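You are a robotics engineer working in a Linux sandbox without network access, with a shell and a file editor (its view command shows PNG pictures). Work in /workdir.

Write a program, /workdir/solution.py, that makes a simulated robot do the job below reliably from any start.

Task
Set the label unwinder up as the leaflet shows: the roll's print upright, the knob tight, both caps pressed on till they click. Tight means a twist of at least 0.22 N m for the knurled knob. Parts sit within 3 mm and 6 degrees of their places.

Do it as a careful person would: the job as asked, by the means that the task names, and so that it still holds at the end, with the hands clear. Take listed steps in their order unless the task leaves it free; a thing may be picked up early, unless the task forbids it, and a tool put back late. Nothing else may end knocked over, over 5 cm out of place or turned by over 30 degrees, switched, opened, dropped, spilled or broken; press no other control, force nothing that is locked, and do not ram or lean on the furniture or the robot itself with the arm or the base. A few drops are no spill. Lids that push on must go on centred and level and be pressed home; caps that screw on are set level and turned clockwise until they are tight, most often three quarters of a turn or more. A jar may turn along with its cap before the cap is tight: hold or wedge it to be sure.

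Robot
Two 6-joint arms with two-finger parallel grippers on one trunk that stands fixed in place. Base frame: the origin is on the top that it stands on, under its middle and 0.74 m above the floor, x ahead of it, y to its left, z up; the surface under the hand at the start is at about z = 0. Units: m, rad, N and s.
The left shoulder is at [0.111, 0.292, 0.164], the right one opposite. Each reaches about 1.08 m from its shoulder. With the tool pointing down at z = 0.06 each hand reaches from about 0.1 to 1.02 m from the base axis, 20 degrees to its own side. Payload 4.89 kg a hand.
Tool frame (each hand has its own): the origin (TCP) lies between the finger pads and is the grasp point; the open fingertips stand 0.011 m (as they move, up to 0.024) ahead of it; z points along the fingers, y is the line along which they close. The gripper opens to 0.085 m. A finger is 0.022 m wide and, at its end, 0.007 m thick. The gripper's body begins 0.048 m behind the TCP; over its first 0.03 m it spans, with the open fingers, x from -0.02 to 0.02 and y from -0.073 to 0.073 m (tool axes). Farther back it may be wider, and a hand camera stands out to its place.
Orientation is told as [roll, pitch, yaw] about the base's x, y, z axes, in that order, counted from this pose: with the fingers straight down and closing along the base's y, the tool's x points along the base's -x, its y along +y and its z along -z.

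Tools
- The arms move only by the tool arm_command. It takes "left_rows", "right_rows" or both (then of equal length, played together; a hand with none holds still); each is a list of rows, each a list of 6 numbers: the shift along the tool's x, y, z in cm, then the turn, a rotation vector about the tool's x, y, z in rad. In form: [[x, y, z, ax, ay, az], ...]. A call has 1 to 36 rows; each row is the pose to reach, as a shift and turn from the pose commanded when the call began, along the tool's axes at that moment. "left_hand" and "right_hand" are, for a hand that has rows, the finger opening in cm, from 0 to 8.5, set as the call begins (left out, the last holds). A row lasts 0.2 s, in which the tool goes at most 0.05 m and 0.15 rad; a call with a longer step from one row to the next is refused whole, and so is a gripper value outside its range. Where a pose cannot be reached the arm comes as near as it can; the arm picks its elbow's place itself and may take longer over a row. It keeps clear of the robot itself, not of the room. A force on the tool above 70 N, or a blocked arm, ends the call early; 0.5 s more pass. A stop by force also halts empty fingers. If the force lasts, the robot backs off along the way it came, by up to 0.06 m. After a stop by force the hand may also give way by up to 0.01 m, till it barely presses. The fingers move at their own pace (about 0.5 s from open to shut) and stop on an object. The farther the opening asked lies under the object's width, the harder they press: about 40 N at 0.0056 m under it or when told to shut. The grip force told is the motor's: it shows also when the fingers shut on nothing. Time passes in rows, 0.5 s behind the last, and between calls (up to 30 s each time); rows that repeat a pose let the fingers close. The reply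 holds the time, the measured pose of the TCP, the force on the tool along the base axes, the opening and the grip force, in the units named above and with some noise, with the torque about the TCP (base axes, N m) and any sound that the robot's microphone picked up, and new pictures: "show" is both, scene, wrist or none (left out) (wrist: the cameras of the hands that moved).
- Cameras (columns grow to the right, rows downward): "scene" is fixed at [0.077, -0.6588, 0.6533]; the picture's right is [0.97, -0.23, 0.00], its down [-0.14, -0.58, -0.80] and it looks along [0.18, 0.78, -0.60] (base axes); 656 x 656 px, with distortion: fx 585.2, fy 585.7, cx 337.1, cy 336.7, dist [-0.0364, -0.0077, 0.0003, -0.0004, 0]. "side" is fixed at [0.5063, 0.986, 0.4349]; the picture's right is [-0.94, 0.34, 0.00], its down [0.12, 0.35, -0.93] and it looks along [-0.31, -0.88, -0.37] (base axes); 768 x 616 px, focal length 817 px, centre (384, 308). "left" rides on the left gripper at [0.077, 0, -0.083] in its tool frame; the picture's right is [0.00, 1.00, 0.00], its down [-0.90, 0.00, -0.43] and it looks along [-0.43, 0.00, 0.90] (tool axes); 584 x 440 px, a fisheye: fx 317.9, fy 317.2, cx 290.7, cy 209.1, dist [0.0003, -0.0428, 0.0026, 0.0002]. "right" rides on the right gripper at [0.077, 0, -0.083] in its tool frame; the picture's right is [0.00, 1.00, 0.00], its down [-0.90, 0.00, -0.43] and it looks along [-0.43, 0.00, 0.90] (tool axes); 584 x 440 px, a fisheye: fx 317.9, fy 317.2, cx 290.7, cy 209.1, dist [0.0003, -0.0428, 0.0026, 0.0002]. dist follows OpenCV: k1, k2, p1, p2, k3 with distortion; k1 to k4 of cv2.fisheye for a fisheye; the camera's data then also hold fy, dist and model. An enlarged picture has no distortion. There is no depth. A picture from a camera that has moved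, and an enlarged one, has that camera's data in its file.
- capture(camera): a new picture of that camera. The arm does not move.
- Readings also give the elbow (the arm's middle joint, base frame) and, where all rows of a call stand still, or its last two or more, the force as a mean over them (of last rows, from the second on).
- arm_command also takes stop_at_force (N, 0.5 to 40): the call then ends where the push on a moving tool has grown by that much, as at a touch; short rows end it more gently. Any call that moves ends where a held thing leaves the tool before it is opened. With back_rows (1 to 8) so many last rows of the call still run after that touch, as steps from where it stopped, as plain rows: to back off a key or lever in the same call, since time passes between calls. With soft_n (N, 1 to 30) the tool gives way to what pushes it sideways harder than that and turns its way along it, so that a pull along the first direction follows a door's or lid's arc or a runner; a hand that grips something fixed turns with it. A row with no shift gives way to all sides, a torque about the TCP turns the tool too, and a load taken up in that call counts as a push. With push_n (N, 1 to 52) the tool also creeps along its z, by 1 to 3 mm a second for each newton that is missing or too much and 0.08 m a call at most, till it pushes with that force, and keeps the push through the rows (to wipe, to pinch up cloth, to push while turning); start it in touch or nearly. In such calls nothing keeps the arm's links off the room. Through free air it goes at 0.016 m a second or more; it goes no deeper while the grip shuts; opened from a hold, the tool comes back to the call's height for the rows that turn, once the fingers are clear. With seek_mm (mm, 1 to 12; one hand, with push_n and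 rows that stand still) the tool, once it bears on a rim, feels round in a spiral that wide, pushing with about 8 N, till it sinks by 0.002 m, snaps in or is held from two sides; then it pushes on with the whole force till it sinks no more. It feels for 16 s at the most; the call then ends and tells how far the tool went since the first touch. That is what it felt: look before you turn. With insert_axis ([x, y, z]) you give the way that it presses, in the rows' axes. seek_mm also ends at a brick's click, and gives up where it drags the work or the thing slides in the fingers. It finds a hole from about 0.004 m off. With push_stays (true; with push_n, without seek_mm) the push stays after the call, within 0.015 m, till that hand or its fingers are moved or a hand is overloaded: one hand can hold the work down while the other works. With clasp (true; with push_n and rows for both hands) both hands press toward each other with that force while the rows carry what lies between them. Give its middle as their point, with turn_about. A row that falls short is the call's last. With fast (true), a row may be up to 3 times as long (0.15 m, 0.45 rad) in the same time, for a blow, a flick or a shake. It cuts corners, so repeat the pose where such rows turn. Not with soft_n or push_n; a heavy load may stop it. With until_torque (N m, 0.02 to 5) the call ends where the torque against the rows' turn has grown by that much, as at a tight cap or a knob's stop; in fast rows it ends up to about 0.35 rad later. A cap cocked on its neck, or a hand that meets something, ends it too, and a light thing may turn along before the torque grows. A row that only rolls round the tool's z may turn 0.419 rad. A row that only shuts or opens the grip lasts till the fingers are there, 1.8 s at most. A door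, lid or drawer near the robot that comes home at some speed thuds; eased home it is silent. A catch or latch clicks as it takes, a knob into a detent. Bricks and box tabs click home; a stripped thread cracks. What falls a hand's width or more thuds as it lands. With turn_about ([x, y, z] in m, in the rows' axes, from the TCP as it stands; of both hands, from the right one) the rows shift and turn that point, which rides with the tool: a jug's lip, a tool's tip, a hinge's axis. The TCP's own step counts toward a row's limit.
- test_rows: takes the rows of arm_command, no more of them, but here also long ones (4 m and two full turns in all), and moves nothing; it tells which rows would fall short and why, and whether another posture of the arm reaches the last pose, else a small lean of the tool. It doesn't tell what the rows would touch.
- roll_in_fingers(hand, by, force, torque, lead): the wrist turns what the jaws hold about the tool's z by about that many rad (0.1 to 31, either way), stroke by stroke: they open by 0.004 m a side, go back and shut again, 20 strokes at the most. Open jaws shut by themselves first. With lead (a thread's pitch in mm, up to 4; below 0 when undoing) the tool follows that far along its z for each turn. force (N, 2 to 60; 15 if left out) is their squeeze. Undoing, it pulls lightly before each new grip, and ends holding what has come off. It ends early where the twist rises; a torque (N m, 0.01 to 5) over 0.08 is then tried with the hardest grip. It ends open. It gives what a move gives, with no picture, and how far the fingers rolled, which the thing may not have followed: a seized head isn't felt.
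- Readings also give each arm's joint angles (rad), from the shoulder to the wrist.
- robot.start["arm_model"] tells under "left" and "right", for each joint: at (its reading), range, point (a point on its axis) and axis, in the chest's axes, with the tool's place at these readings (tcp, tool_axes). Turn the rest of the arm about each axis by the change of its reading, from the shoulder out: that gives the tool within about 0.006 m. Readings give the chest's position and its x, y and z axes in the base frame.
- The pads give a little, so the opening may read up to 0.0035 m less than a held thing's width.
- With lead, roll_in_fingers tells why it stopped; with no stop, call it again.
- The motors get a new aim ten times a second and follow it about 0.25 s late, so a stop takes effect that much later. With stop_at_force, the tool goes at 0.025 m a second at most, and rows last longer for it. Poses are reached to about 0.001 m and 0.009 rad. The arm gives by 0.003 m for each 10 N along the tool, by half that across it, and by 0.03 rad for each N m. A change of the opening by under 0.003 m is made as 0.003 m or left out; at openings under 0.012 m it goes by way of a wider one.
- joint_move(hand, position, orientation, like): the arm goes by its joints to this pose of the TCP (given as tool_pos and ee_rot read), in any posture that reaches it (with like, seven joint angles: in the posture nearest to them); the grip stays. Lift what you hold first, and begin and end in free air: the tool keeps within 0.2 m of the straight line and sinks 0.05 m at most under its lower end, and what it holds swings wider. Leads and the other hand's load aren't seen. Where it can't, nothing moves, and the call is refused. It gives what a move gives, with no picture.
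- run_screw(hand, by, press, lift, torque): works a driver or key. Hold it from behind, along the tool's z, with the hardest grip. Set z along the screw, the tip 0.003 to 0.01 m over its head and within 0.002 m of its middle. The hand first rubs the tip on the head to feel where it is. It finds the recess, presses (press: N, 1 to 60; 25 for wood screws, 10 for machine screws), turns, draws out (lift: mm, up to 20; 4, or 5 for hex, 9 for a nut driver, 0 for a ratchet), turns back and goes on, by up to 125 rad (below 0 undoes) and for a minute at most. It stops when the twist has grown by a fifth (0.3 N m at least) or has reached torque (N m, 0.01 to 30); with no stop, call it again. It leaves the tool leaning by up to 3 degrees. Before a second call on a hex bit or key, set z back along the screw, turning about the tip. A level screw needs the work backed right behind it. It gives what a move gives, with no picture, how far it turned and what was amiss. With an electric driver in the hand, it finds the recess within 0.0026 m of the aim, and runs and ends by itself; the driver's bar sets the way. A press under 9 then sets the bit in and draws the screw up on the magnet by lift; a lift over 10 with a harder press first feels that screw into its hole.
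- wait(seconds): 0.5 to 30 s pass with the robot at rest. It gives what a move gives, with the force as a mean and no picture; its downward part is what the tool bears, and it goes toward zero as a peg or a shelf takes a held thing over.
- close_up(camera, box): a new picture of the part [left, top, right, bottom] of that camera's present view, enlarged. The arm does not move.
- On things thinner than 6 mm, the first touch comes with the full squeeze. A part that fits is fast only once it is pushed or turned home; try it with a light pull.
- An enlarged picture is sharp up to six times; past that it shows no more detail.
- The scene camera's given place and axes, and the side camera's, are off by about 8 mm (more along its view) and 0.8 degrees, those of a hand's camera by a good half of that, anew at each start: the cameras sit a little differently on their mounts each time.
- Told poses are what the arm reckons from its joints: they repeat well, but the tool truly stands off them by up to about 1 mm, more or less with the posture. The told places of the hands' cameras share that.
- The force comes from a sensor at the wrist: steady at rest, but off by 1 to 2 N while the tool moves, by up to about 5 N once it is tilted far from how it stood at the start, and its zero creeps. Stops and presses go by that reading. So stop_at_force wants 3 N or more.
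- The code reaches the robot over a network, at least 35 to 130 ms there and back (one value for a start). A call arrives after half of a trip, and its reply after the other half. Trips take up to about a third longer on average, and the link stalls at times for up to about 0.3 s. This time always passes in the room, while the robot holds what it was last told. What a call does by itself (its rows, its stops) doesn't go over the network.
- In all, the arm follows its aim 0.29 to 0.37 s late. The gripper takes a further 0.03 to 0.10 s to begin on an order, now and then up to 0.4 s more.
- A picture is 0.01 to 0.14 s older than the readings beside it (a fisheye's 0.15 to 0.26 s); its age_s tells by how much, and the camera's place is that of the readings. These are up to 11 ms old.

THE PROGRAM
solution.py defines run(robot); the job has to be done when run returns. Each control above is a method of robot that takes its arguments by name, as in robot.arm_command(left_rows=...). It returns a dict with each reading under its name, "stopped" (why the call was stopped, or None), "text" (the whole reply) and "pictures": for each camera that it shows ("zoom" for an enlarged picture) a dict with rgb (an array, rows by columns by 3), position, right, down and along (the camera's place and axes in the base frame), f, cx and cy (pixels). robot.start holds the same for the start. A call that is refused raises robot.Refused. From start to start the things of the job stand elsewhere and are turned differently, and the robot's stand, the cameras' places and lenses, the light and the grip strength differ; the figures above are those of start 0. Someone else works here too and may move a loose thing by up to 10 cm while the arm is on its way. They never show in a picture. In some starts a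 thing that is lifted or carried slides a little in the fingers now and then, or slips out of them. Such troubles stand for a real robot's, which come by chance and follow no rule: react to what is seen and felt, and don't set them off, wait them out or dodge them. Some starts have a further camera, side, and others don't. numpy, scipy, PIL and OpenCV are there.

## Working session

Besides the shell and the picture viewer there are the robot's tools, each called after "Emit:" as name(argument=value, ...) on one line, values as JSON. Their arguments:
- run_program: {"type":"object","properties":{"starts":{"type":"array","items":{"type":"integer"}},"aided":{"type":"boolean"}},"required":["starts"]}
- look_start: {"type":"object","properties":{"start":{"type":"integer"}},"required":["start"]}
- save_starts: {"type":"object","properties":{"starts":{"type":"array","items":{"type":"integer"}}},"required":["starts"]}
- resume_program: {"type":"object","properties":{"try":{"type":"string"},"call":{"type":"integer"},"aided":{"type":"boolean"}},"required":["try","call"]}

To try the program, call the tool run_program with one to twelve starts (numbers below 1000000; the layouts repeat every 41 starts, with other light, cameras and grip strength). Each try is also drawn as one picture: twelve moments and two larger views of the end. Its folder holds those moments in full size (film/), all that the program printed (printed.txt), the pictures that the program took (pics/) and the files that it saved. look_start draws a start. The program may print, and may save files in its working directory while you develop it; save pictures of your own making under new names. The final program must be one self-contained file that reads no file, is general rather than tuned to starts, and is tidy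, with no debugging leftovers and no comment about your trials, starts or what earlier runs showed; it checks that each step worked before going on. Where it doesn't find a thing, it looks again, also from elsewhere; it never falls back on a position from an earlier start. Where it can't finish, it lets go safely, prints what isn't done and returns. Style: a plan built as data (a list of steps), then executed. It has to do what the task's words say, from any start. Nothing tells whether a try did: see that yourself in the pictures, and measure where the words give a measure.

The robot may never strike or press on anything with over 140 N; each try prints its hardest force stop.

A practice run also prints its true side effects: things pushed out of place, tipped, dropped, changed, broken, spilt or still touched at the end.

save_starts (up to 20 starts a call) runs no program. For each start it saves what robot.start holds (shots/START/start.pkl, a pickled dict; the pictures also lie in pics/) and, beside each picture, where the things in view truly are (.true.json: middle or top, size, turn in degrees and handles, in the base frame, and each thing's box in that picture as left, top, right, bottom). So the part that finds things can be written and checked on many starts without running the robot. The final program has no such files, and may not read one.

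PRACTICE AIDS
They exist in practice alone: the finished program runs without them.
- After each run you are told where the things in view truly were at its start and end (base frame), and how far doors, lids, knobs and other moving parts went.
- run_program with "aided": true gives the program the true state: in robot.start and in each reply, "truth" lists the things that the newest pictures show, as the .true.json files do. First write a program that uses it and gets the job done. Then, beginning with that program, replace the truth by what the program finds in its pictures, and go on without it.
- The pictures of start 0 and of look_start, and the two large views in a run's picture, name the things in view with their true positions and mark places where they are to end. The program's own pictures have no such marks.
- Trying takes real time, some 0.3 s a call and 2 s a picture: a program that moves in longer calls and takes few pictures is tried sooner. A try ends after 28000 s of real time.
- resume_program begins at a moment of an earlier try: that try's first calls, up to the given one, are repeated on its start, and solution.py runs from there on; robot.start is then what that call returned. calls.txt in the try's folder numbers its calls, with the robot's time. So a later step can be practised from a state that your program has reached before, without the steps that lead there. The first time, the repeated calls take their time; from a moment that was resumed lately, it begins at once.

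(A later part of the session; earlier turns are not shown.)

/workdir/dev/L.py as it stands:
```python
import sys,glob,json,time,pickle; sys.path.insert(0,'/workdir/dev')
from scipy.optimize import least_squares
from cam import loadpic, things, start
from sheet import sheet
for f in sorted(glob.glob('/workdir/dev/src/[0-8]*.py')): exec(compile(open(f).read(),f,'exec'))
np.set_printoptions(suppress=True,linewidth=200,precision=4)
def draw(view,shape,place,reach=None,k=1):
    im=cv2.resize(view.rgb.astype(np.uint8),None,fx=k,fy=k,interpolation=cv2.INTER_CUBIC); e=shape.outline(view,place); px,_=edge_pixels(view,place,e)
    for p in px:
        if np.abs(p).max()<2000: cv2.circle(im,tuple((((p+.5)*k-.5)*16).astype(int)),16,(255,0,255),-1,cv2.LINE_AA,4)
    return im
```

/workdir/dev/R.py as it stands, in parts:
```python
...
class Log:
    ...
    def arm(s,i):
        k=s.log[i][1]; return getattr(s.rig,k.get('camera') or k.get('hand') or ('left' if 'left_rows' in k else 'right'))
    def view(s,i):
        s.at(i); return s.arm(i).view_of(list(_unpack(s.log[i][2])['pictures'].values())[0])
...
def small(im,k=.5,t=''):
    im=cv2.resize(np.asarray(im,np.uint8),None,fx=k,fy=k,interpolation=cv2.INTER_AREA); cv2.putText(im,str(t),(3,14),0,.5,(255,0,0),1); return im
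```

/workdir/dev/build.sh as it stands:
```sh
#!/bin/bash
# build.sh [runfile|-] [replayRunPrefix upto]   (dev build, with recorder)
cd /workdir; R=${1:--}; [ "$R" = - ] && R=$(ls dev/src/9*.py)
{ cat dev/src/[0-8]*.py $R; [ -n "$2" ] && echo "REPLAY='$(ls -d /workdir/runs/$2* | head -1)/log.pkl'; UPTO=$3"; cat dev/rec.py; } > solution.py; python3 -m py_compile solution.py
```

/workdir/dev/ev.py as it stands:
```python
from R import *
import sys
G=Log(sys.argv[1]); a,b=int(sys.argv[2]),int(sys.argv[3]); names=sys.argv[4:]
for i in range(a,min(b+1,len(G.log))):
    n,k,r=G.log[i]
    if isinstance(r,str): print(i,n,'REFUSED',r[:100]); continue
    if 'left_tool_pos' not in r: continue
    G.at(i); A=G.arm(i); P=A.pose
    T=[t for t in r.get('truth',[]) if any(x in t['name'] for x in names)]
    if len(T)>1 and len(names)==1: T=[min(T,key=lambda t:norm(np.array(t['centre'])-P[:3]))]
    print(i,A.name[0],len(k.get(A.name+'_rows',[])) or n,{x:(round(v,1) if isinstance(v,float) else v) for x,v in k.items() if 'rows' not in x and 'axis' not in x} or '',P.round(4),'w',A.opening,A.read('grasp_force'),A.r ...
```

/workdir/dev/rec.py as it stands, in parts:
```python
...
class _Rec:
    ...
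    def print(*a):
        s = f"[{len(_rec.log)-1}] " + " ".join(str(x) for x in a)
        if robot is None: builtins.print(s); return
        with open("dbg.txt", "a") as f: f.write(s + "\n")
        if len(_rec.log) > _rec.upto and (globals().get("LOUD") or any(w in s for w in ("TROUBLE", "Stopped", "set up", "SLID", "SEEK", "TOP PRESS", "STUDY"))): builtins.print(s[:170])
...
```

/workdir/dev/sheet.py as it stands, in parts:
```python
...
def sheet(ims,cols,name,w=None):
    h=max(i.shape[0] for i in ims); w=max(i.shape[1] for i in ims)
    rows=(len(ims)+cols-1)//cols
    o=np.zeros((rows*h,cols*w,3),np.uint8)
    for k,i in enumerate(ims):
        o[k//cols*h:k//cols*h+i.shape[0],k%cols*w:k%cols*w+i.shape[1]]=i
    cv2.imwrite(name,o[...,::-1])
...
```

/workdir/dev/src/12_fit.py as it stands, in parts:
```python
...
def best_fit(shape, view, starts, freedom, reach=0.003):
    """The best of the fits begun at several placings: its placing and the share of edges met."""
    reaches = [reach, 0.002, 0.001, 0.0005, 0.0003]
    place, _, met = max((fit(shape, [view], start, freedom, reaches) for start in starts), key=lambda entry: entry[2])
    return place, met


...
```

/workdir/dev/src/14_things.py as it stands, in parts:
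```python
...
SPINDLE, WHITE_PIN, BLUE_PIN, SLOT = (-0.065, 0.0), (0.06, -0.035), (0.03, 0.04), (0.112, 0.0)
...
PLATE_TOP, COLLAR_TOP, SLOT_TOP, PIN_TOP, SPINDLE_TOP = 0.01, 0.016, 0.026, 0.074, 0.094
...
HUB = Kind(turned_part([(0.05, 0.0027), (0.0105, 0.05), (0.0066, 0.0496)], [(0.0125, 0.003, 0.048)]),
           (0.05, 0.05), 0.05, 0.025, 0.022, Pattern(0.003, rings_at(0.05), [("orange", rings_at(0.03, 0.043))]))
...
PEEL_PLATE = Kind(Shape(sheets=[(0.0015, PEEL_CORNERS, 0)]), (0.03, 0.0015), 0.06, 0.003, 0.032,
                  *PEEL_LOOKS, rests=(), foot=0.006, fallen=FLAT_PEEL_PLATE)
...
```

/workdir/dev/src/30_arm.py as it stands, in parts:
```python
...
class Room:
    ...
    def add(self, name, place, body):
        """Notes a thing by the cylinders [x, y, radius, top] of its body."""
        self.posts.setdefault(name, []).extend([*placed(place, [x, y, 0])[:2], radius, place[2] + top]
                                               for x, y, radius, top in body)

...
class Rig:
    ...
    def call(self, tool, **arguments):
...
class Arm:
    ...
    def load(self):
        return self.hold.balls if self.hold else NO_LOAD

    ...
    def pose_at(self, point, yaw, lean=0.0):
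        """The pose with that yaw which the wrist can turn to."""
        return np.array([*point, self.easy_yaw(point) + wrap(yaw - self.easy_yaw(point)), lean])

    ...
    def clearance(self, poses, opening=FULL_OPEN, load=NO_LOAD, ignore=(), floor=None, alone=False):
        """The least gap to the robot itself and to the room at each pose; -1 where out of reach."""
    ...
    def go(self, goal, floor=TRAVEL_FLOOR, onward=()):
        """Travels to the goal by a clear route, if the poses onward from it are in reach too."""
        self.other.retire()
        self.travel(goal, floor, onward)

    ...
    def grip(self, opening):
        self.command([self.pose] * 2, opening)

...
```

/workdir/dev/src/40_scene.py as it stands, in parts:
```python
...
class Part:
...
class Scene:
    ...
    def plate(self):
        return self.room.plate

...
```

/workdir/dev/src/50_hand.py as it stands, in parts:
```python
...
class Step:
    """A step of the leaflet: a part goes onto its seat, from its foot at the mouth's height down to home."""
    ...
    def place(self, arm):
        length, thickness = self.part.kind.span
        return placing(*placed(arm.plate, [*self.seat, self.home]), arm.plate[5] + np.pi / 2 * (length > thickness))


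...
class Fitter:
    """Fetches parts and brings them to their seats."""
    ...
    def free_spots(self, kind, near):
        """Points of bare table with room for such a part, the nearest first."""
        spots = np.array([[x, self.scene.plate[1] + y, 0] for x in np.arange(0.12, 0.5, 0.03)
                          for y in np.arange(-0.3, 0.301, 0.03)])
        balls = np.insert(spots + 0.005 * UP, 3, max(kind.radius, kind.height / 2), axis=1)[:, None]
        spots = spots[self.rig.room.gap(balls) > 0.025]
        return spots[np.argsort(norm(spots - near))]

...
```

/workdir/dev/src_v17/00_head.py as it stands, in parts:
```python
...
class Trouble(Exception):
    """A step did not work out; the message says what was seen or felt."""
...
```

```bash
cd /workdir; cat dev/t12.py dev/t13.py dev/t11.py; python3 -c "
import json,glob
f=glob.glob('shots/3/pics/*scene*.true.json')[0]; j=json.load(open(f)); print(j.keys()); print(json.dumps(j)[:1500])"; grep -h CAL runs/01[67]_start*/dbg.txt | grep left | cut -c1-60
```

```text
from L import *
import re,collections
D=pickle.load(open('runs/012_start0/D.pkl','rb'))
C=np.array([d[3] for d in D]); ok=np.array([d[4] for d in D])
for lo in np.arange(-.015,.04,.005):
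    m=(C>=lo)&(C<lo+.005); print(round(lo,3),m.sum(),(~ok[m]).sum())
def parts(sh,g):
    P=np.array([g]); r,near,far=arm_shape(sh,P); hand=place_balls(hand_balls(.05),P)
    G={'fore':far[:,:11],'w1':far[:,11:15],'w2':far[:,15:18],'w3':far[:,18:],'fing':hand[:,:8],'body':hand[:,8:11],'cab':hand[:,11:12],'cam':hand[:,12:]}
    N={'foot':near[:,:2],'col':near[:,2:6],'sh':near[:,6:10],'up':near[:,10:21],'trunk':TRUNK}
    o=[(ball_gap(G[a],N[b])[0],a,b) for a in G for b in N if not(a=='fore' and b!='trunk')]
    return sorted(o)[:2]
for d in D:
    if not d[4] and d[3]>.008:
        print(d[0],d[2].round(2),round(norm(d[2][:2]-d[1][:2]),3),round(d[3],3),[(round(g,3),a,b) for g,a,b in parts(d[1],d[2])],re.search(r'\(row \d+: ([^;]*;[^;)]*)',d[5]).group(1)[-52:])
from L import *
import sys; exec(open('dev/rec.py').read().split('_run = run')[0])
log=pickle.load(open('runs/011_start0/log.pkl','rb'))
class FR: start=_unpack(log[0][2])
rig=Rig(FR); A=rig.left; A.mount=np.array([0.0016,-0.0031,-0.0056,-0.0005,-0.0013,0.0034]); ims=[]
for i in (78,80,85,97,114,131,110,136):
    rig.reply=[r for n,k,r in log[:i] if 'left_tool_pos' in r][-1]
    v=A.view_of(_unpack(log[i][2])['pictures']['zoom']); im=np.clip(v.rgb*1.6,0,255).astype(np.uint8).copy()
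    cv2.drawContours(im,cv2.findContours(v.blind,cv2.RETR_LIST,1)[0],-1,(255,0,255),2); ims.append(cv2.resize(im,None,fx=.5,fy=.5,interpolation=cv2.INTER_AREA))
sheet(ims,4,'dev/sheet.png')
from L import *
from t8 import free_rings
mL=np.array([0.0016,-0.0031,-0.0056,-0.0005,-0.0013,0.0034]); mR=np.array([-0.0017,-0.0006,0.0056,0.0046,0.0012,0.0038])
Z=lambda m,*ns:[View(loadpic(f'runs/010_start0/pics/{n}_zoom.png'),m) for n in ns]
ims=[free_rings(Z(mL,'102','105'),(.459,.399),[(50,3),(15.5,18),(6.6,18),(16,3)],0,[(0,0,.0135,.003,.012)]),
 free_rings(Z(mL,'109','112'),(.298,.458),[(16.3,17),(5.1,17),(4.2,16)],0,[])]
V=Z(mR,'094','097')
for w in (.0012,.0015,.002):
  S=Shape(boxes=[(0,.0295,w,.001,.06)])
  p,_,q=fit(S,V,placing(.4215,-.1414,.006,1.76),[.005,.005,.001,0.02,0,.1],[.004,.002,.001,.0005,.0003]); print(p,q)
for v in V:
  p1,_,q=fit(PEEL_PLATE.shape,[v],placing(.4215,-.1414,.006,1.76),[.005,.005,0,0,0,.1],[.004,.002,.001,.0005]); print(p1,q)
ims.append(draw(V[0],PEEL_PLATE.shape,p))
sheet(ims,3,'dev/sheet.png')
dict_keys(['time_s', 'things'])
{"time_s": 0.0, "things": [{"name": "hub flange", "centre": [0.114, 0.272, 0.025], "size": [0.1, 0.1, 0.05], "yaw": 178.0, "tilt": 0, "foot_top_z": [0.0, 0.05], "box": [301, 247, 358, 292]}, {"name": "basil label roll", "centre": [0.199, 0.145, 0.023], "size": [0.058, 0.058, 0.046], "yaw": -116.0, "tilt": 0, "foot_top_z": [0.0, 0.046], "box": [333, 295, 371, 342]}, {"name": "cover flange", "centre": [0.331, 0.222, 0.009], "size": [0.1, 0.1, 0.018], "yaw": -96.0, "tilt": 0, "foot_top_z": [0.0, 0.018], "box": [414, 296, 476, 337]}, {"name": "guide roller", "centre": [0.272, -0.151, 0.025], "size": [0.026, 0.026, 0.05], "yaw": 51.0, "tilt": 0, "foot_top_z": [0.0, 0.05], "box": [322, 452, 343, 494]}, {"name": "guide roller", "centre":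 [0.313, -0.284, 0.025], "size": [0.026, 0.026, 0.05], "yaw": -3.0, "tilt": 0, "foot_top_z": [0.0, 0.05], "box": [314, 553, 340, 598]}, {"name": "peel plate", "centre": [0.398, -0.215, 0.036], "size": [0.06, 0.003, 0.06], "yaw": -69.0, "tilt": 0, "foot_top_z": [0.006, 0.066], "box": [414, 502, 427, 577]}, {"name": "knurled knob", "centre": [0.287, 0.422, 0.009], "size": [0.034, 0.034, 0.017], "yaw": -72.0, "tilt": 0, "foot_top_z": [0.0, 0.017], "box": [437, 234, 455, 250]}, {"name": "retaining cap", "centre": [0.215, -0.258, 0.008], "size": [0.02, 0.02, 0.016], "yaw": -23.0, "tilt": 0, "foot_top_z": [0.0, 0.016], "box": [246, 529, 265, 550]}, {"name": "retaining cap", "centre": [0.208, -0.106, 0.008], "size": [0.02, 0.02, 0.016], "yaw": -122.0, "tilt
[54] CAL left 4 [ 0.2838  0.1021 -1.5721] [ 0.0039  0.0025 -
[54] CAL left 4 [ 0.3352  0.0546 -1.5704] [-0.0001  0.0025 -
[55] CAL left 4 [ 0.3281 -0.0006 -1.5666] [-0.0032  0.0011  
[54] CAL left 4 [ 0.3354  0.1544 -1.5728] [ 0.0017  0.0029 -
[55] CAL left 4 [ 0.2852  0.0038 -1.5672] [-0.0051  0.0015 -
[55] CAL left 4 [ 0.2859  0.0054 -1.5702] [-0.0042 -0.0019 -
[54] CAL left 4 [ 0.2846  0.1038 -1.5719] [-0.0029  0.0046 -
[54] CAL left 4 [ 0.3351  0.0547 -1.5709] [-0.0009  0.0028 -
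[55] CAL left 4 [ 0.3352  0.0048 -1.5727] [ 0.0072 -0.0021 -
[55] CAL left 4 [ 0.2849  0.0045 -1.5697] [-0.0025  0.0017 -
[55] CAL left 4 [ 0.286   0.0053 -1.5705] [-0.0043 -0.0017 -
[54] CAL left 4 [ 0.3356  0.0553 -1.5719] [-0.0004  0.0004 -
```

```bash
cd /workdir; dev/build.sh
```

```text
(no output)
```

Emit:
run_program(starts=[8,4,9], aided=true)

```text
start 8: the program ran to its end; ended at 928 s after 433 calls; force stops 0; side effects: none; picture: runs/021_start8/film.png
truly, at the start (base frame, m): hub flange middle [0.183, 0.615, 0.025], turned -120.0 degrees; basil label roll middle [0.126, 0.755, 0.023], turned 0.0 degrees; cover flange middle [0.195, 0.426, 0.009], turned 170.0 degrees; guide roller middle [0.115, 0.281, 0.025], turned 150.0 degrees; guide roller middle [0.22, 0.227, 0.025], turned 82.0 degrees; peel plate middle [0.312, 0.183, 0.036], turned -76.0 degrees; knurled knob middle [0.413, 0.794, 0.009], turned 167.0 degrees; retaining cap middle [0.447, 0.429, 0.008], turned 73.0 degrees; retaining cap middle [0.444, 0.301, 0.008], turned 166.0 degrees; thumb nut middle [0.435, -0.015, 0.009], turned -90.0 degrees; thick roller middle [0.31, 0.058, 0.03], turned -90.0 degrees; thinnest roller middle [0.31, 0.0, 0.03], turned -90.0 degrees; thumb nut middle [0.435, -0.095, 0.009], turned -90.0 degrees; thickest roller middle [0.31, -0.058, 0.03], turned -90.0 degrees; roller rack middle [0.31, -0.03, 0.017], turned -90.0 degrees; thin roller middle [0.31, -0.116, 0.03], turned -90.0 degrees
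truly, at the end (base frame, m): hub flange middle [0.335, 0.52, 0.041], turned -135.0 degrees; basil label roll middle [0.335, 0.52, 0.042], turned -60.0 degrees; cover flange middle [0.335, 0.52, 0.075], turned 109.0 degrees; guide roller middle [0.376, 0.425, 0.041], turned -135.0 degrees; guide roller middle [0.3, 0.395, 0.041], turned -101.0 degrees; peel plate middle [0.335, 0.343, 0.04], turned -180.0 degrees; knurled knob middle [0.335, 0.52, 0.092], turned 126.0 degrees; retaining cap middle [0.3, 0.395, 0.075], turned 58.0 degrees; retaining cap middle [0.375, 0.425, 0.075], turned 159.0 degrees
[112]    hold [-0.3  0.  -7.2] -0.0 6.6 [0.64 0.18 0.72] SLID
[147]    STUDY cover flange 4 [0.1961 0.4266 0.0098] [-0.0062 -0.0094  4.7335] 0.63
[174]    hold [-1.6  0.   0.5] 5.5 1.7 [0.55 0.13 0.45] SLID
[195]    STUDY cover flange 4 [0.1507 0.1559 0.0093] [ 0.0067 -0.0051  5.521 ] 0.68
[257] TROUBLE the left arm was stopped on its way: stopped in row 5 (left hand): the held thing left the tool; the commanded pose is now the measured one
[276]    STUDY white roller 4 [0.2037 0.2284 0.0138] [-0.0029  1.5792  0.1203] 0.47
[311]    STUDY white roller 4 [0.2371 0.2417 0.026 ] [0.0031 0.0024 0.0277] 0.8
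[351]    hold [-1.1  0.  -0.4] 0.2 1.4 [0.85 0.47 0.83] SLID
[397]    hold [-8.1  0.  -6.7] -0.9 11.8 [0.94 0.06 0.99] SLID
[423] TROUBLE the peel plate does not show at its seat
[429] The label unwinder is set up.

start 4: the program ran to its end; ended at 626 s after 296 calls; force stops 0; side effects: none; picture: runs/021_start4/film.png
truly, at the start (base frame, m): hub flange middle [0.205, 0.367, 0.025], turned 165.0 degrees; basil label roll middle [0.185, 0.523, 0.023], turned 22.0 degrees; cover flange middle [0.438, 0.365, 0.009], turned -99.0 degrees; guide roller middle [0.377, -0.059, 0.025], turned 9.0 degrees; guide roller middle [0.203, 0.14, 0.025], turned 90.0 degrees; peel plate middle [0.446, -0.046, 0.036], turned -121.0 degrees; knurled knob middle [0.318, 0.452, 0.009], turned -11.0 degrees; retaining cap middle [0.54, -0.084, 0.008], turned 30.0 degrees; retaining cap middle [0.366, -0.11, 0.008], turned -101.0 degrees; plate stand middle [0.446, -0.046, 0.008], turned -121.0 degrees; thick roller middle [0.31, -0.242, 0.03], turned -90.0 degrees; leaflet middle [0.625, 0.239, 0.133], turned -90.0 degrees
truly, at the end (base frame, m): hub flange middle [0.335, 0.22, 0.041], turned -180.0 degrees; basil label roll middle [0.336, 0.22, 0.042], turned -173.0 degrees; cover flange middle [0.335, 0.219, 0.075], turned -129.0 degrees; guide roller middle [0.375, 0.125, 0.041], turned -65.0 degrees; guide roller middle [0.299, 0.095, 0.041], turned 31.0 degrees; peel plate middle [0.335, 0.043, 0.04], turned 180.0 degrees; knurled knob middle [0.335, 0.22, 0.092], turned -81.0 degrees; retaining cap middle [0.375, 0.125, 0.075], turned 29.0 degrees; retaining cap middle [0.3, 0.095, 0.075], turned -115.0 degrees
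[253] TROUBLE the left arm was stopped on its way: stopped in row 6 (left hand): the held thing left the tool; the commanded pose is now the measured one
[272]    STUDY peel plate 4 [ 0.4457 -0.046   0.0362] [0.0201 0.0033 1.0247] 0.74
[292] The label unwinder is set up.

start 9: the program ran to its end; ended at 577 s after 264 calls; force stops 0; side effects: none; picture: runs/021_start9/film.png
truly, at the start (base frame, m): hub flange middle [0.413, 0.434, 0.025], turned -21.0 degrees; basil label roll middle [0.208, 0.304, 0.023], turned -114.0 degrees; cover flange middle [0.384, 0.277, 0.009], turned -106.0 degrees; guide roller middle [0.209, 0.067, 0.025], turned -135.0 degrees; guide roller middle [0.31, -0.141, 0.025], turned -69.0 degrees; peel plate middle [0.469, -0.162, 0.036], turned -98.0 degrees; knurled knob middle [0.29, 0.41, 0.009], turned 102.0 degrees; retaining cap middle [0.364, -0.237, 0.008], turned 21.0 degrees; retaining cap middle [0.399, -0.13, 0.008], turned 160.0 degrees; leaflet middle [0.618, 0.078, 0.133], turned -88.0 degrees; plate stand middle [0.469, -0.162, 0.008], turned -98.0 degrees
truly, at the end (base frame, m): hub flange middle [0.335, 0.12, 0.041], turned -21.0 degrees; basil label roll middle [0.335, 0.121, 0.042], turned -129.0 degrees; cover flange middle [0.335, 0.12, 0.075], turned -106.0 degrees; guide roller middle [0.375, 0.025, 0.041], turned -45.0 degrees; guide roller middle [0.3, -0.005, 0.041], turned -26.0 degrees; peel plate middle [0.335, -0.057, 0.04], turned -180.0 degrees; knurled knob middle [0.335, 0.12, 0.092], turned 60.0 degrees; retaining cap middle [0.3, -0.005, 0.075], turned 52.0 degrees; retaining cap middle [0.375, 0.025, 0.075], turned -81.0 degrees
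[260] The label unwinder is set up.
```

```bash
cd /workdir/dev; sed -n '/^\[13[0-9]\]/,/^\[23[0-9]\]/p' ../runs/021_start8/dbg.txt | cut -c1-200; tail -14 ../runs/021_start8/dbg.txt | cut -c1-200; python3 slides.py 021_start8 | cut -c1-200
```

```text
[134]    traces [[0.989, 0.195, 0.426, 0.0], [0.324, 0.113, 0.625, 0.0]]
[137]    traces [[0.989, 0.196, 0.426, 0.0], [0.228, 0.018, 0.429, 0.0], [0.337, 0.083, 0.402, 0.0], [0.276, 0.083, 0.437, 0.0], [0.245, 0.063, 0.394, 0.0]]
[147]    STUDY cover flange 4 [0.1961 0.4266 0.0098] [-0.0062 -0.0094  4.7335] 0.63
[162] cover flange right [ 0.2009  0.4214  0.0309  2.3178 -0.5   ] [0.     0.     2.3178] stages 1
[163]    measure [0.1952 0.4267 2.3178] 0.46
[166]    measure [0.1949 0.4273 2.3178] 0.68
[167]    closed 0.0316 17.9
[168]    measure [0.1951 0.4275 2.3146] 0.61
[174]    hold [-1.6  0.   0.5] 5.5 1.7 [0.55 0.13 0.45] SLID
[176]    set down [0.15   0.1551 0.     0.     0.     5.7596] -0.0002569661871678029
[181]    traces [[0.992, 0.152, 0.156, 0.0], [0.519, 0.063, 0.394, 0.0], [0.294, 0.018, 0.477, 0.0], [0.288, 0.084, 0.427, 0.0], [0.274, 0.041, 0.472, 0.0]]
[184]    traces [[0.897, 0.151, 0.156, 0.0]]
[195]    STUDY cover flange 4 [0.1507 0.1559 0.0093] [ 0.0067 -0.0051  5.521 ] 0.68
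[203] cover flange left [ 0.1507  0.1559  0.0284 -0.8956  0.    ] [ 0.      0.     -0.8956] stages 0
[204]    measure [ 0.1503  0.1559 -0.8956] 0.6
[207]    measure [ 0.1503  0.1553 -0.8956] 0.57
[208]    closed 0.0319 18.0
[209]    measure [ 0.1504  0.1551 -0.894 ] 0.6
[214]    hold [ 0.3  0.  -0. ] -0.2 0.2 [0.68 0.66 0.67] 
[216]    lower True 0.2 None
[219]    at seat [  0.2   0.2   0.4  -3.9 -15.    0. ] 0.53
[222] knob left [0.411  0.7927 0.0258 1.0472 0.    ] [0.     0.     1.0472] stages 0
[224]    measure [0.4137 0.7948 1.0472] 0.69
[227]    measure [0.4138 0.7949 1.0472] 0.65
[228]    closed 0.0331 17.8
[229]    measure [0.4137 0.7954 1.054 ] 0.59
[234]    hold [-0.1  0.   0.2] 0.1 0.1 [0.68 0.57 0.67] 
[402]    at seat [ 0.2  0.   1.2 -0.4  2.8  0. ] 0.81
[405] peel plate left [ 0.3107  0.1937  0.0619 -1.3816  0.    ] [ 0.      0.     -1.3816] stages 0
[407]    measure [ 0.3115  0.1857 -1.3211] 0.63
[410]    measure [ 0.3122  0.1829 -1.3188] 0.8
[411]    closed 0.0029 26.9
[412]    measure [ 0.3119  0.1828 -1.326 ] 0.69
[418]    hold [ 0.6  0.  -0.3] 0.0 0.5 [0.79 0.4  0.83] 
[420]    lower True 0.5 None
[423]    at seat [-0.9  0.5  4.5 -2.7 33.6  0. ] 0.8
[423] TROUBLE the peel plate does not show at its seat
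[427] peel plate left [0.3349 0.3433 0.0659 0.0003 0.    ] [0.     0.     0.0003] stages 0
[428]    at seat [ 1.4  0.3  0.1  0.9 -9.6  0. ] 0.77
[429]    at seat [ 1.4  0.3  0.1  0.9 -9.4  0. ] 0.76
[429] The label unwinder is set up.
== uns/021_start8
110 basil label roll total [-0.2  0.5 -6.3] tilt 0 z 0.154 rows 13 []  
169 cover flange total [-0.6  0.5  0.1] tilt 8 z 0.116 rows 7 []  
175 cover flange total [-0.6 -0.2 -0.4] tilt 4 z 0.051 rows 17 ['stop_at_force']  
176 cover flange total [-0.7  0.2  0.2] tilt 0 z 0.03 rows 7 ['stop_at_force'] and): the force on the tool changed 
236 knurled knob total [ 0.7  0.4 -0.3] tilt 0 z 0.117 rows 4 ['stop_at_force'] nd): the force on the tool changed  
257 LEFT guide roller tcp [0.2608 0.2537 0.1309] [([0.115, 0.281, 0.025], 0), ([0.204, 0.228, 0.013], 90)] None
288 guide roller total [-0.1 -0.5 -0.7] tilt 168 z 0.131 rows 17 []  
393 retaining cap total [-8.6 -0.1 -7. ] tilt 1 z 0.112 rows 7 []  
```

View /workdir/runs/021_start8/film.png

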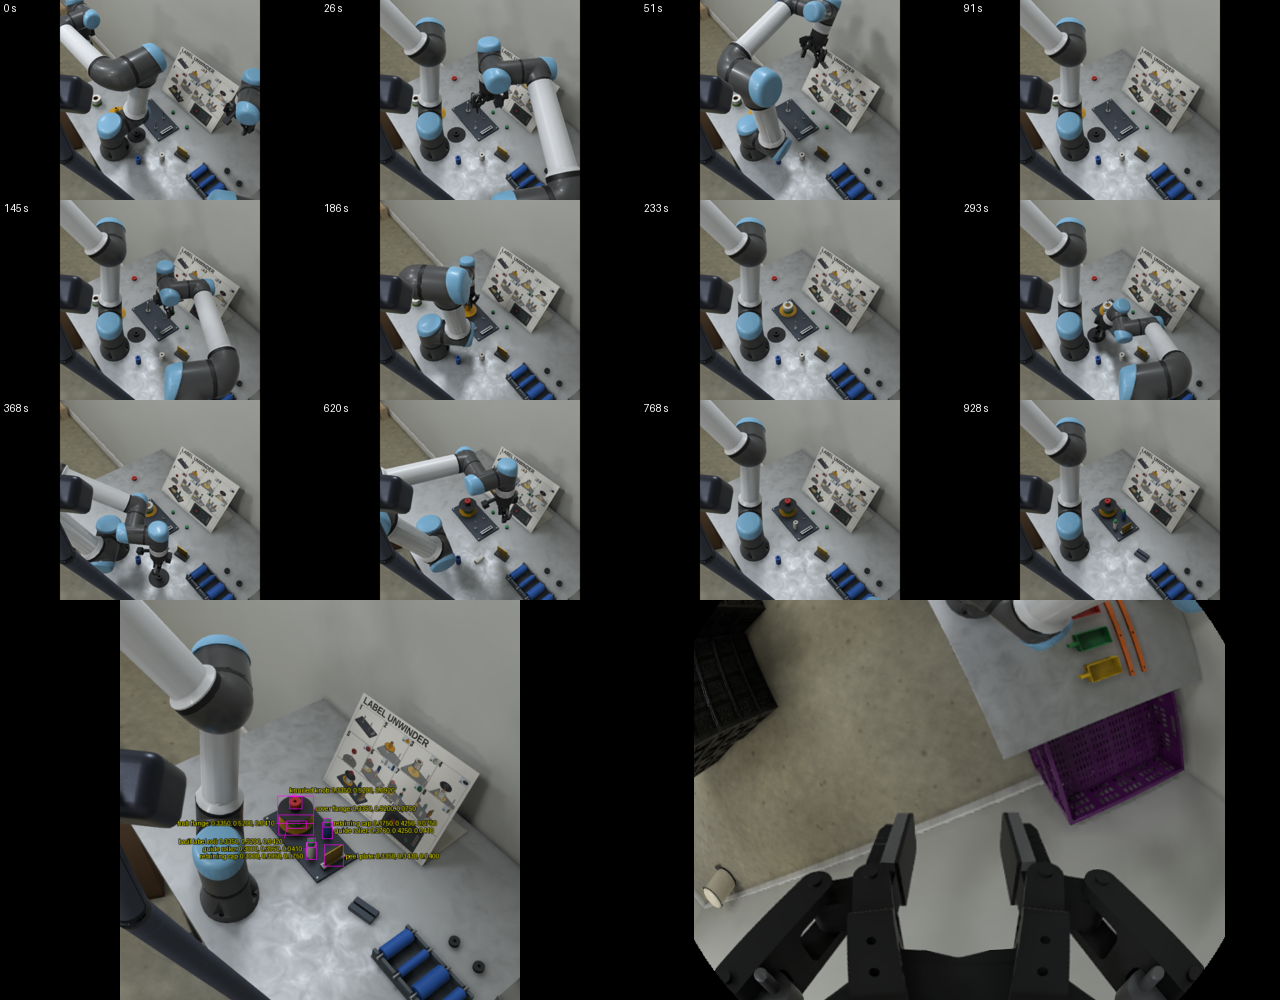

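```bash
cd /workdir/dev; sed -n '/^\[11[0-9]\]/,/^\[13[0-9]\]/p' ../runs/021_start8/dbg.txt | cut -c1-200 | head -12
cat > drop_tail.py <<'E'

# ---- dev only: stage drops
DROP = {"label roll", "knob", "white roller", "blue roller", "white roller's cap", "blue roller's cap", "peel plate"}
_present = Fitter.present
_dropped = set()
def _drop_present(self, arm, step):
    name = step.part.name
    if name in DROP and name not in _dropped:
        _dropped.add(name)
        rng = np.random.default_rng(int(abs(self.scene.plate[1]) * 1e6) + len(_dropped))
        spots = self.free_spots(HUB, arm.pose[:3])[:25]
        for _ in range(40):
            spot = spots[rng.integers(len(spots))]
            lean = rng.choice([-0.7, 0.87, 1.2, 1.2]) if name != "label roll" else 1.2
            pose = arm.pose_at(spot + [0, 0, rng.uniform(0.09, 0.11) if name != "label roll" else 0.085], rng.uniform(-3, 3), lean)
            if arm.clearance(pose, arm.opening, arm.load, alone=True)[0] < 0.01: continue
            try: arm.go(pose, floor=0.0)
            except NoWay: continue
            arm.grip(step.part.kind.width + 0.02)
            arm.rig.call("wait", seconds=1.5)
            raise Trouble(f"staged drop of {name}")
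    _present(self, arm, step)
Fitter.present = _drop_present
E
cat src/90_run.py drop_tail.py > exp_drop.py; ./build.sh dev/exp_drop.py
```

```text
[112]    hold [-0.3  0.  -7.2] -0.0 6.6 [0.64 0.18 0.72] SLID
[114]    lower True -0.7 None
[117]    at seat [ 0.3 -0.2  0.1  3.2  1.8  0. ] 0.8
[126] cover flange right [ 0.1987  0.4215  0.0306  2.0944 -0.3   ] [0.     0.     2.0944] stages 0
[128]    measure [0.1955 0.4269 2.0944] 0.51
[134]    traces [[0.989, 0.195, 0.426, 0.0], [0.324, 0.113, 0.625, 0.0]]
```

Emit:
run_program(starts=[3,5], aided=true)

```text
start 3: the program ran to its end; ended at 216 s after 123 calls; force stops 0; side effects: none; picture: runs/022_start3/film.png
truly, at the start (base frame, m): hub flange middle [0.114, 0.272, 0.025], turned 178.0 degrees; basil label roll middle [0.199, 0.145, 0.023], turned -116.0 degrees; cover flange middle [0.331, 0.222, 0.009], turned -96.0 degrees; guide roller middle [0.272, -0.151, 0.025], turned 51.0 degrees; guide roller middle [0.313, -0.284, 0.025], turned -3.0 degrees; peel plate middle [0.398, -0.215, 0.036], turned -69.0 degrees; knurled knob middle [0.287, 0.422, 0.009], turned -72.0 degrees; retaining cap middle [0.215, -0.258, 0.008], turned -23.0 degrees; retaining cap middle [0.208, -0.106, 0.008], turned -122.0 degrees; leaflet middle [0.611, 0.127, 0.133], turned -93.0 degrees; plate stand middle [0.398, -0.215, 0.008], turned -69.0 degrees
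truly, at the end (base frame, m): hub flange middle [0.335, 0.07, 0.041], turned 163.0 degrees; basil label roll middle [0.152, 0.189, 0.029], turned -31.0 degrees; cover flange middle [0.331, 0.222, 0.009], turned -96.0 degrees; guide roller middle [0.272, -0.151, 0.025], turned 51.0 degrees; guide roller middle [0.313, -0.284, 0.025], turned -3.0 degrees; peel plate middle [0.398, -0.215, 0.036], turned -69.0 degrees; knurled knob middle [0.287, 0.422, 0.009], turned -72.0 degrees; retaining cap middle [0.215, -0.258, 0.008], turned -23.0 degrees; retaining cap middle [0.208, -0.106, 0.008], turned -122.0 degrees
[107] TROUBLE staged drop of label roll
[109] TROUBLE the right arm fell short of its pose
[111] TROUBLE the right arm fell short of its pose
[113] TROUBLE the right arm fell short of its pose
[115] TROUBLE the right arm fell short of its pose
[117] TROUBLE the right arm fell short of its pose
[119] Stopped: the label roll could not be fitted. Not done: label roll, cover flange, knob, white roller, blue roller, white roller's cap, blue roller's cap, peel plate.

start 5: the program ran to its end; ended at 393 s after 228 calls; force stops 0; side effects: none; picture: runs/022_start5/film.png
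truly, at the start (base frame, m): hub flange middle [0.085, 0.164, 0.025], turned 69.0 degrees; basil label roll middle [0.469, 0.421, 0.023], turned -81.0 degrees; cover flange middle [0.275, 0.233, 0.009], turned -173.0 degrees; guide roller middle [0.328, -0.202, 0.025], turned 152.0 degrees; guide roller middle [0.204, -0.235, 0.025], turned 76.0 degrees; peel plate middle [0.409, -0.187, 0.036], turned -72.0 degrees; knurled knob middle [0.431, -0.031, 0.009], turned 136.0 degrees; retaining cap middle [0.286, -0.27, 0.008], turned -81.0 degrees; retaining cap middle [0.148, -0.025, 0.008], turned -130.0 degrees; plate stand middle [0.409, -0.187, 0.008], turned -72.0 degrees; leaflet middle [0.58, 0.123, 0.133], turned -89.0 degrees; thumb nut middle [0.385, -0.465, 0.009], turned -90.0 degrees; thick roller middle [0.26, -0.392, 0.03], turned -90.0 degrees
truly, at the end (base frame, m): hub flange middle [0.083, 0.165, 0.025], turned 70.0 degrees; basil label roll middle [0.469, 0.421, 0.023], turned -81.0 degrees; cover flange middle [0.275, 0.233, 0.009], turned -173.0 degrees; guide roller middle [0.328, -0.202, 0.025], turned 152.0 degrees; guide roller middle [0.204, -0.235, 0.025], turned 76.0 degrees; peel plate middle [0.409, -0.187, 0.036], turned -72.0 degrees; knurled knob middle [0.431, -0.031, 0.009], turned 136.0 degrees; retaining cap middle [0.286, -0.27, 0.008], turned -81.0 degrees; retaining cap middle [0.148, -0.025, 0.008], turned -130.0 degrees
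[82] TROUBLE the hub flange did not come into the fingers
[101]    STUDY hub flange 4 [0.0841 0.164  0.0249] [-0.0025  0.0014  0.0244] 0.76
[110] TROUBLE the hub flange did not come into the fingers
[129]    STUDY hub flange 4 [0.0837 0.1645 0.0252] [-0.0012 -0.      0.0342] 0.66
[138] TROUBLE the hub flange did not come into the fingers
[157]    STUDY hub flange 4 [0.0833 0.1645 0.0253] [-0.0049  0.0022  0.0324] 0.66
[166] TROUBLE the hub flange did not come into the fingers
[185]    STUDY hub flange 4 [0.0829 0.1647 0.025 ] [-0.0019  0.0001  0.0321] 0.77
[194] TROUBLE the hub flange did not come into the fingers
[213]    STUDY hub flange 4 [0.0824 0.1647 0.0253] [-0.0031 -0.      0.0438] 0.67
[222] TROUBLE the hub flange did not come into the fingers
[224] Stopped: the hub flange could not be fitted. Not done: hub flange, label roll, cover flange, knob, white roller, blue roller, white roller's cap, blue roller's cap,
```

```bash
cd /workdir/dev; grep -h closed ../runs/022_start5/dbg.txt | head -3; grep -h closed ../runs/021_start*/dbg.txt | awk '{printf "%s/%s ", $3,$4}'; echo; python3 ev.py 022_start5 78 83 hub | cut -c1-220; python3 ev.py 022_start3 104 111 basil | cut -c1-220;  python3 ev.py 021_start8 128 131 cover| cut -c1-250; python3 - <<'E'
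from R import *
G=Log('022_start3'); print([l for l in G.log[109][2]['text'].split('\n') if not l.startswith(('left_','right_','chest'))][:4])
E
```

```text
[81]    closed 0.024 3.9
[109]    closed 0.024 5.2
[137]    closed 0.024 4.0
0.0237/18.1 0.0572/17.6 0.0316/18.7 0.0335/18.5 0.0252/16.6 0.0256/18.1 0.02/18.9 0.02/17.1 0.0029/23.1 0.0029/22.9 0.0244/18.0 0.0559/31.3 0.0316/17.9 0.0319/18.0 0.0331/17.8 0.0256/17.6 0.0252/18.2 0.026/17.5 0.026/17.4 0.0199/18.8 0.0204/18.7 0.0029/26.9 0.0244/16.6 0.0576/17.3 0.0319/16.7 0.0331/17.1 0.0256/16.7 0.026/17.5 0.0199/17.3 0.0199/17.5 0.0029/25.1 
78 r 4  [0.0849 0.1637 0.1305 1.053  0.    ] w 0.0451 0.0 [ 0.4 -0.5  0.5]   ([0.085, 0.164, 0.025], 0)
79 r 19 {'stop_at_force': 5} [0.0848 0.1642 0.0457 1.044  0.    ] w 0.0451 0.1 [-0.5 -0.3 -0.2]   ([0.085, 0.164, 0.025], 0)
81 r 2 {'right_hand': 2.2} [0.0848 0.1642 0.0458 1.044  0.    ] w 0.024 3.9 [0.1 0.  0.4]   ([0.085, 0.164, 0.025], 0)
83 r 2 {'right_hand': 3.8} [0.0848 0.1642 0.0457 1.044  0.    ] w 0.0376 0.0 [-0.7 -0.3  0. ]   ([0.085, 0.164, 0.025], 0)
105 r 14  [0.15   0.1843 0.0851 0.9979 1.197 ] w 0.0568 18.8 [ 0.8 -2.  -1.3]   ([0.142, 0.172, 0.08], 69)
106 r 2 {'right_hand': 7.8} [0.15   0.1842 0.085  0.9979 1.197 ] w 0.0783 0.1 [ 0.8 -2.1 -0.4]   ([0.152, 0.189, 0.029], 90)
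107 r wait {'seconds': 1.5} [0.15   0.1842 0.085  0.9979 1.197 ] w 0.0783 0.0 [ 1.1 -2.  -0.2]   ([0.152, 0.189, 0.029], 90)
108 r 2 {'right_hand': 7.2} [0.15   0.1842 0.085  0.9979 1.197 ] w 0.0724 0.1 [ 0.8 -2.1 -0.4]   ([0.152, 0.189, 0.029], 90)
109 r 11  [0.1704 0.2152 0.0993 0.9989 1.192 ] w 0.0724 0.0 [ 0.8 -2.1 -0.7]   ([0.152, 0.189, 0.029], 90)
110 r 2 {'right_hand': 8.5} [0.1703 0.215  0.0994 0.9979 1.194 ] w 0.0851 0.0 [ 0.8 -2.1 -0.7]   ([0.152, 0.189, 0.029], 90)
111 r 9  [0.1703 0.215  0.0994 0.9979 1.194 ] w 0.0851 0.0 [ 0.8 -2.1 -0.8]   ([0.152, 0.189, 0.029], 90)
129 r 4  [ 0.2108  0.4002  0.1158  2.0915 -0.304 ] w 0.052 0.1 [-1.5  0.6 -0.9]   ([0.195, 0.426, 0.009], 0)
130 r 19 {'stop_at_force': 5} [ 0.1999  0.4189  0.0445  2.1012 -0.298 ] w 0.052 0.0 [-0.8  0.  -0.5]   ([0.195, 0.426, 0.009], 0)
131 r 6  [ 0.2107  0.4002  0.1149  2.093  -0.302 ] w 0.052 0.2 [-1.1  0.9 -1.2]   ([0.195, 0.426, 0.009], 0)
['time: 194.0', 'right hand out of reach, approached as far as the arm can: row 3 (row 3: joint 3 at its end (1 is at the shoulder); short by 0.008 m and 0.0 rad)', "right joints allow a turn about the tool's z of: [2.967, -2.967]"]
```

```bash
cd /workdir/dev; cat > t.py <<'E'
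from R import *
G=Log('021_start8'); v=G.view(423); A=G.arm(423)
st=Step(Part('p',PEEL_PLATE),SLOT,SLOT_TOP,PLATE_TOP,None,.9); home=st.place(A); ims=[]
for rise in np.arange(0,.01,.003):
    p,met=best_fit(PEEL_PLATE.shape,v,[home+[0,0,rise,0,0,0]],[0.001,0.001,0.003,0.02,0.02,0],.002); print((p-home)*1000,met)
    if rise<.004: ims.append(draw(v,PEEL_PLATE.shape,p))
ims.append(draw(v,PEEL_PLATE.shape,home))
sheet([small(i,.8) for i in ims],3,'o.png')
E
python3 t.py
```

```text
[-2.197   0.3474 -1.2054 -0.9279 26.6425  0.    ] 0.680327868852459
[-0.9546  0.4421  4.5007 -2.6942 33.6148  0.    ] 0.8032786885245902
[ -1.4287   0.3739   0.5673   2.9294 -15.6737   0.    ] 0.6065573770491803
[ 1.4937  0.6366 14.1415 -2.0327  2.9551  0.    ] 0.6229508196721312
```

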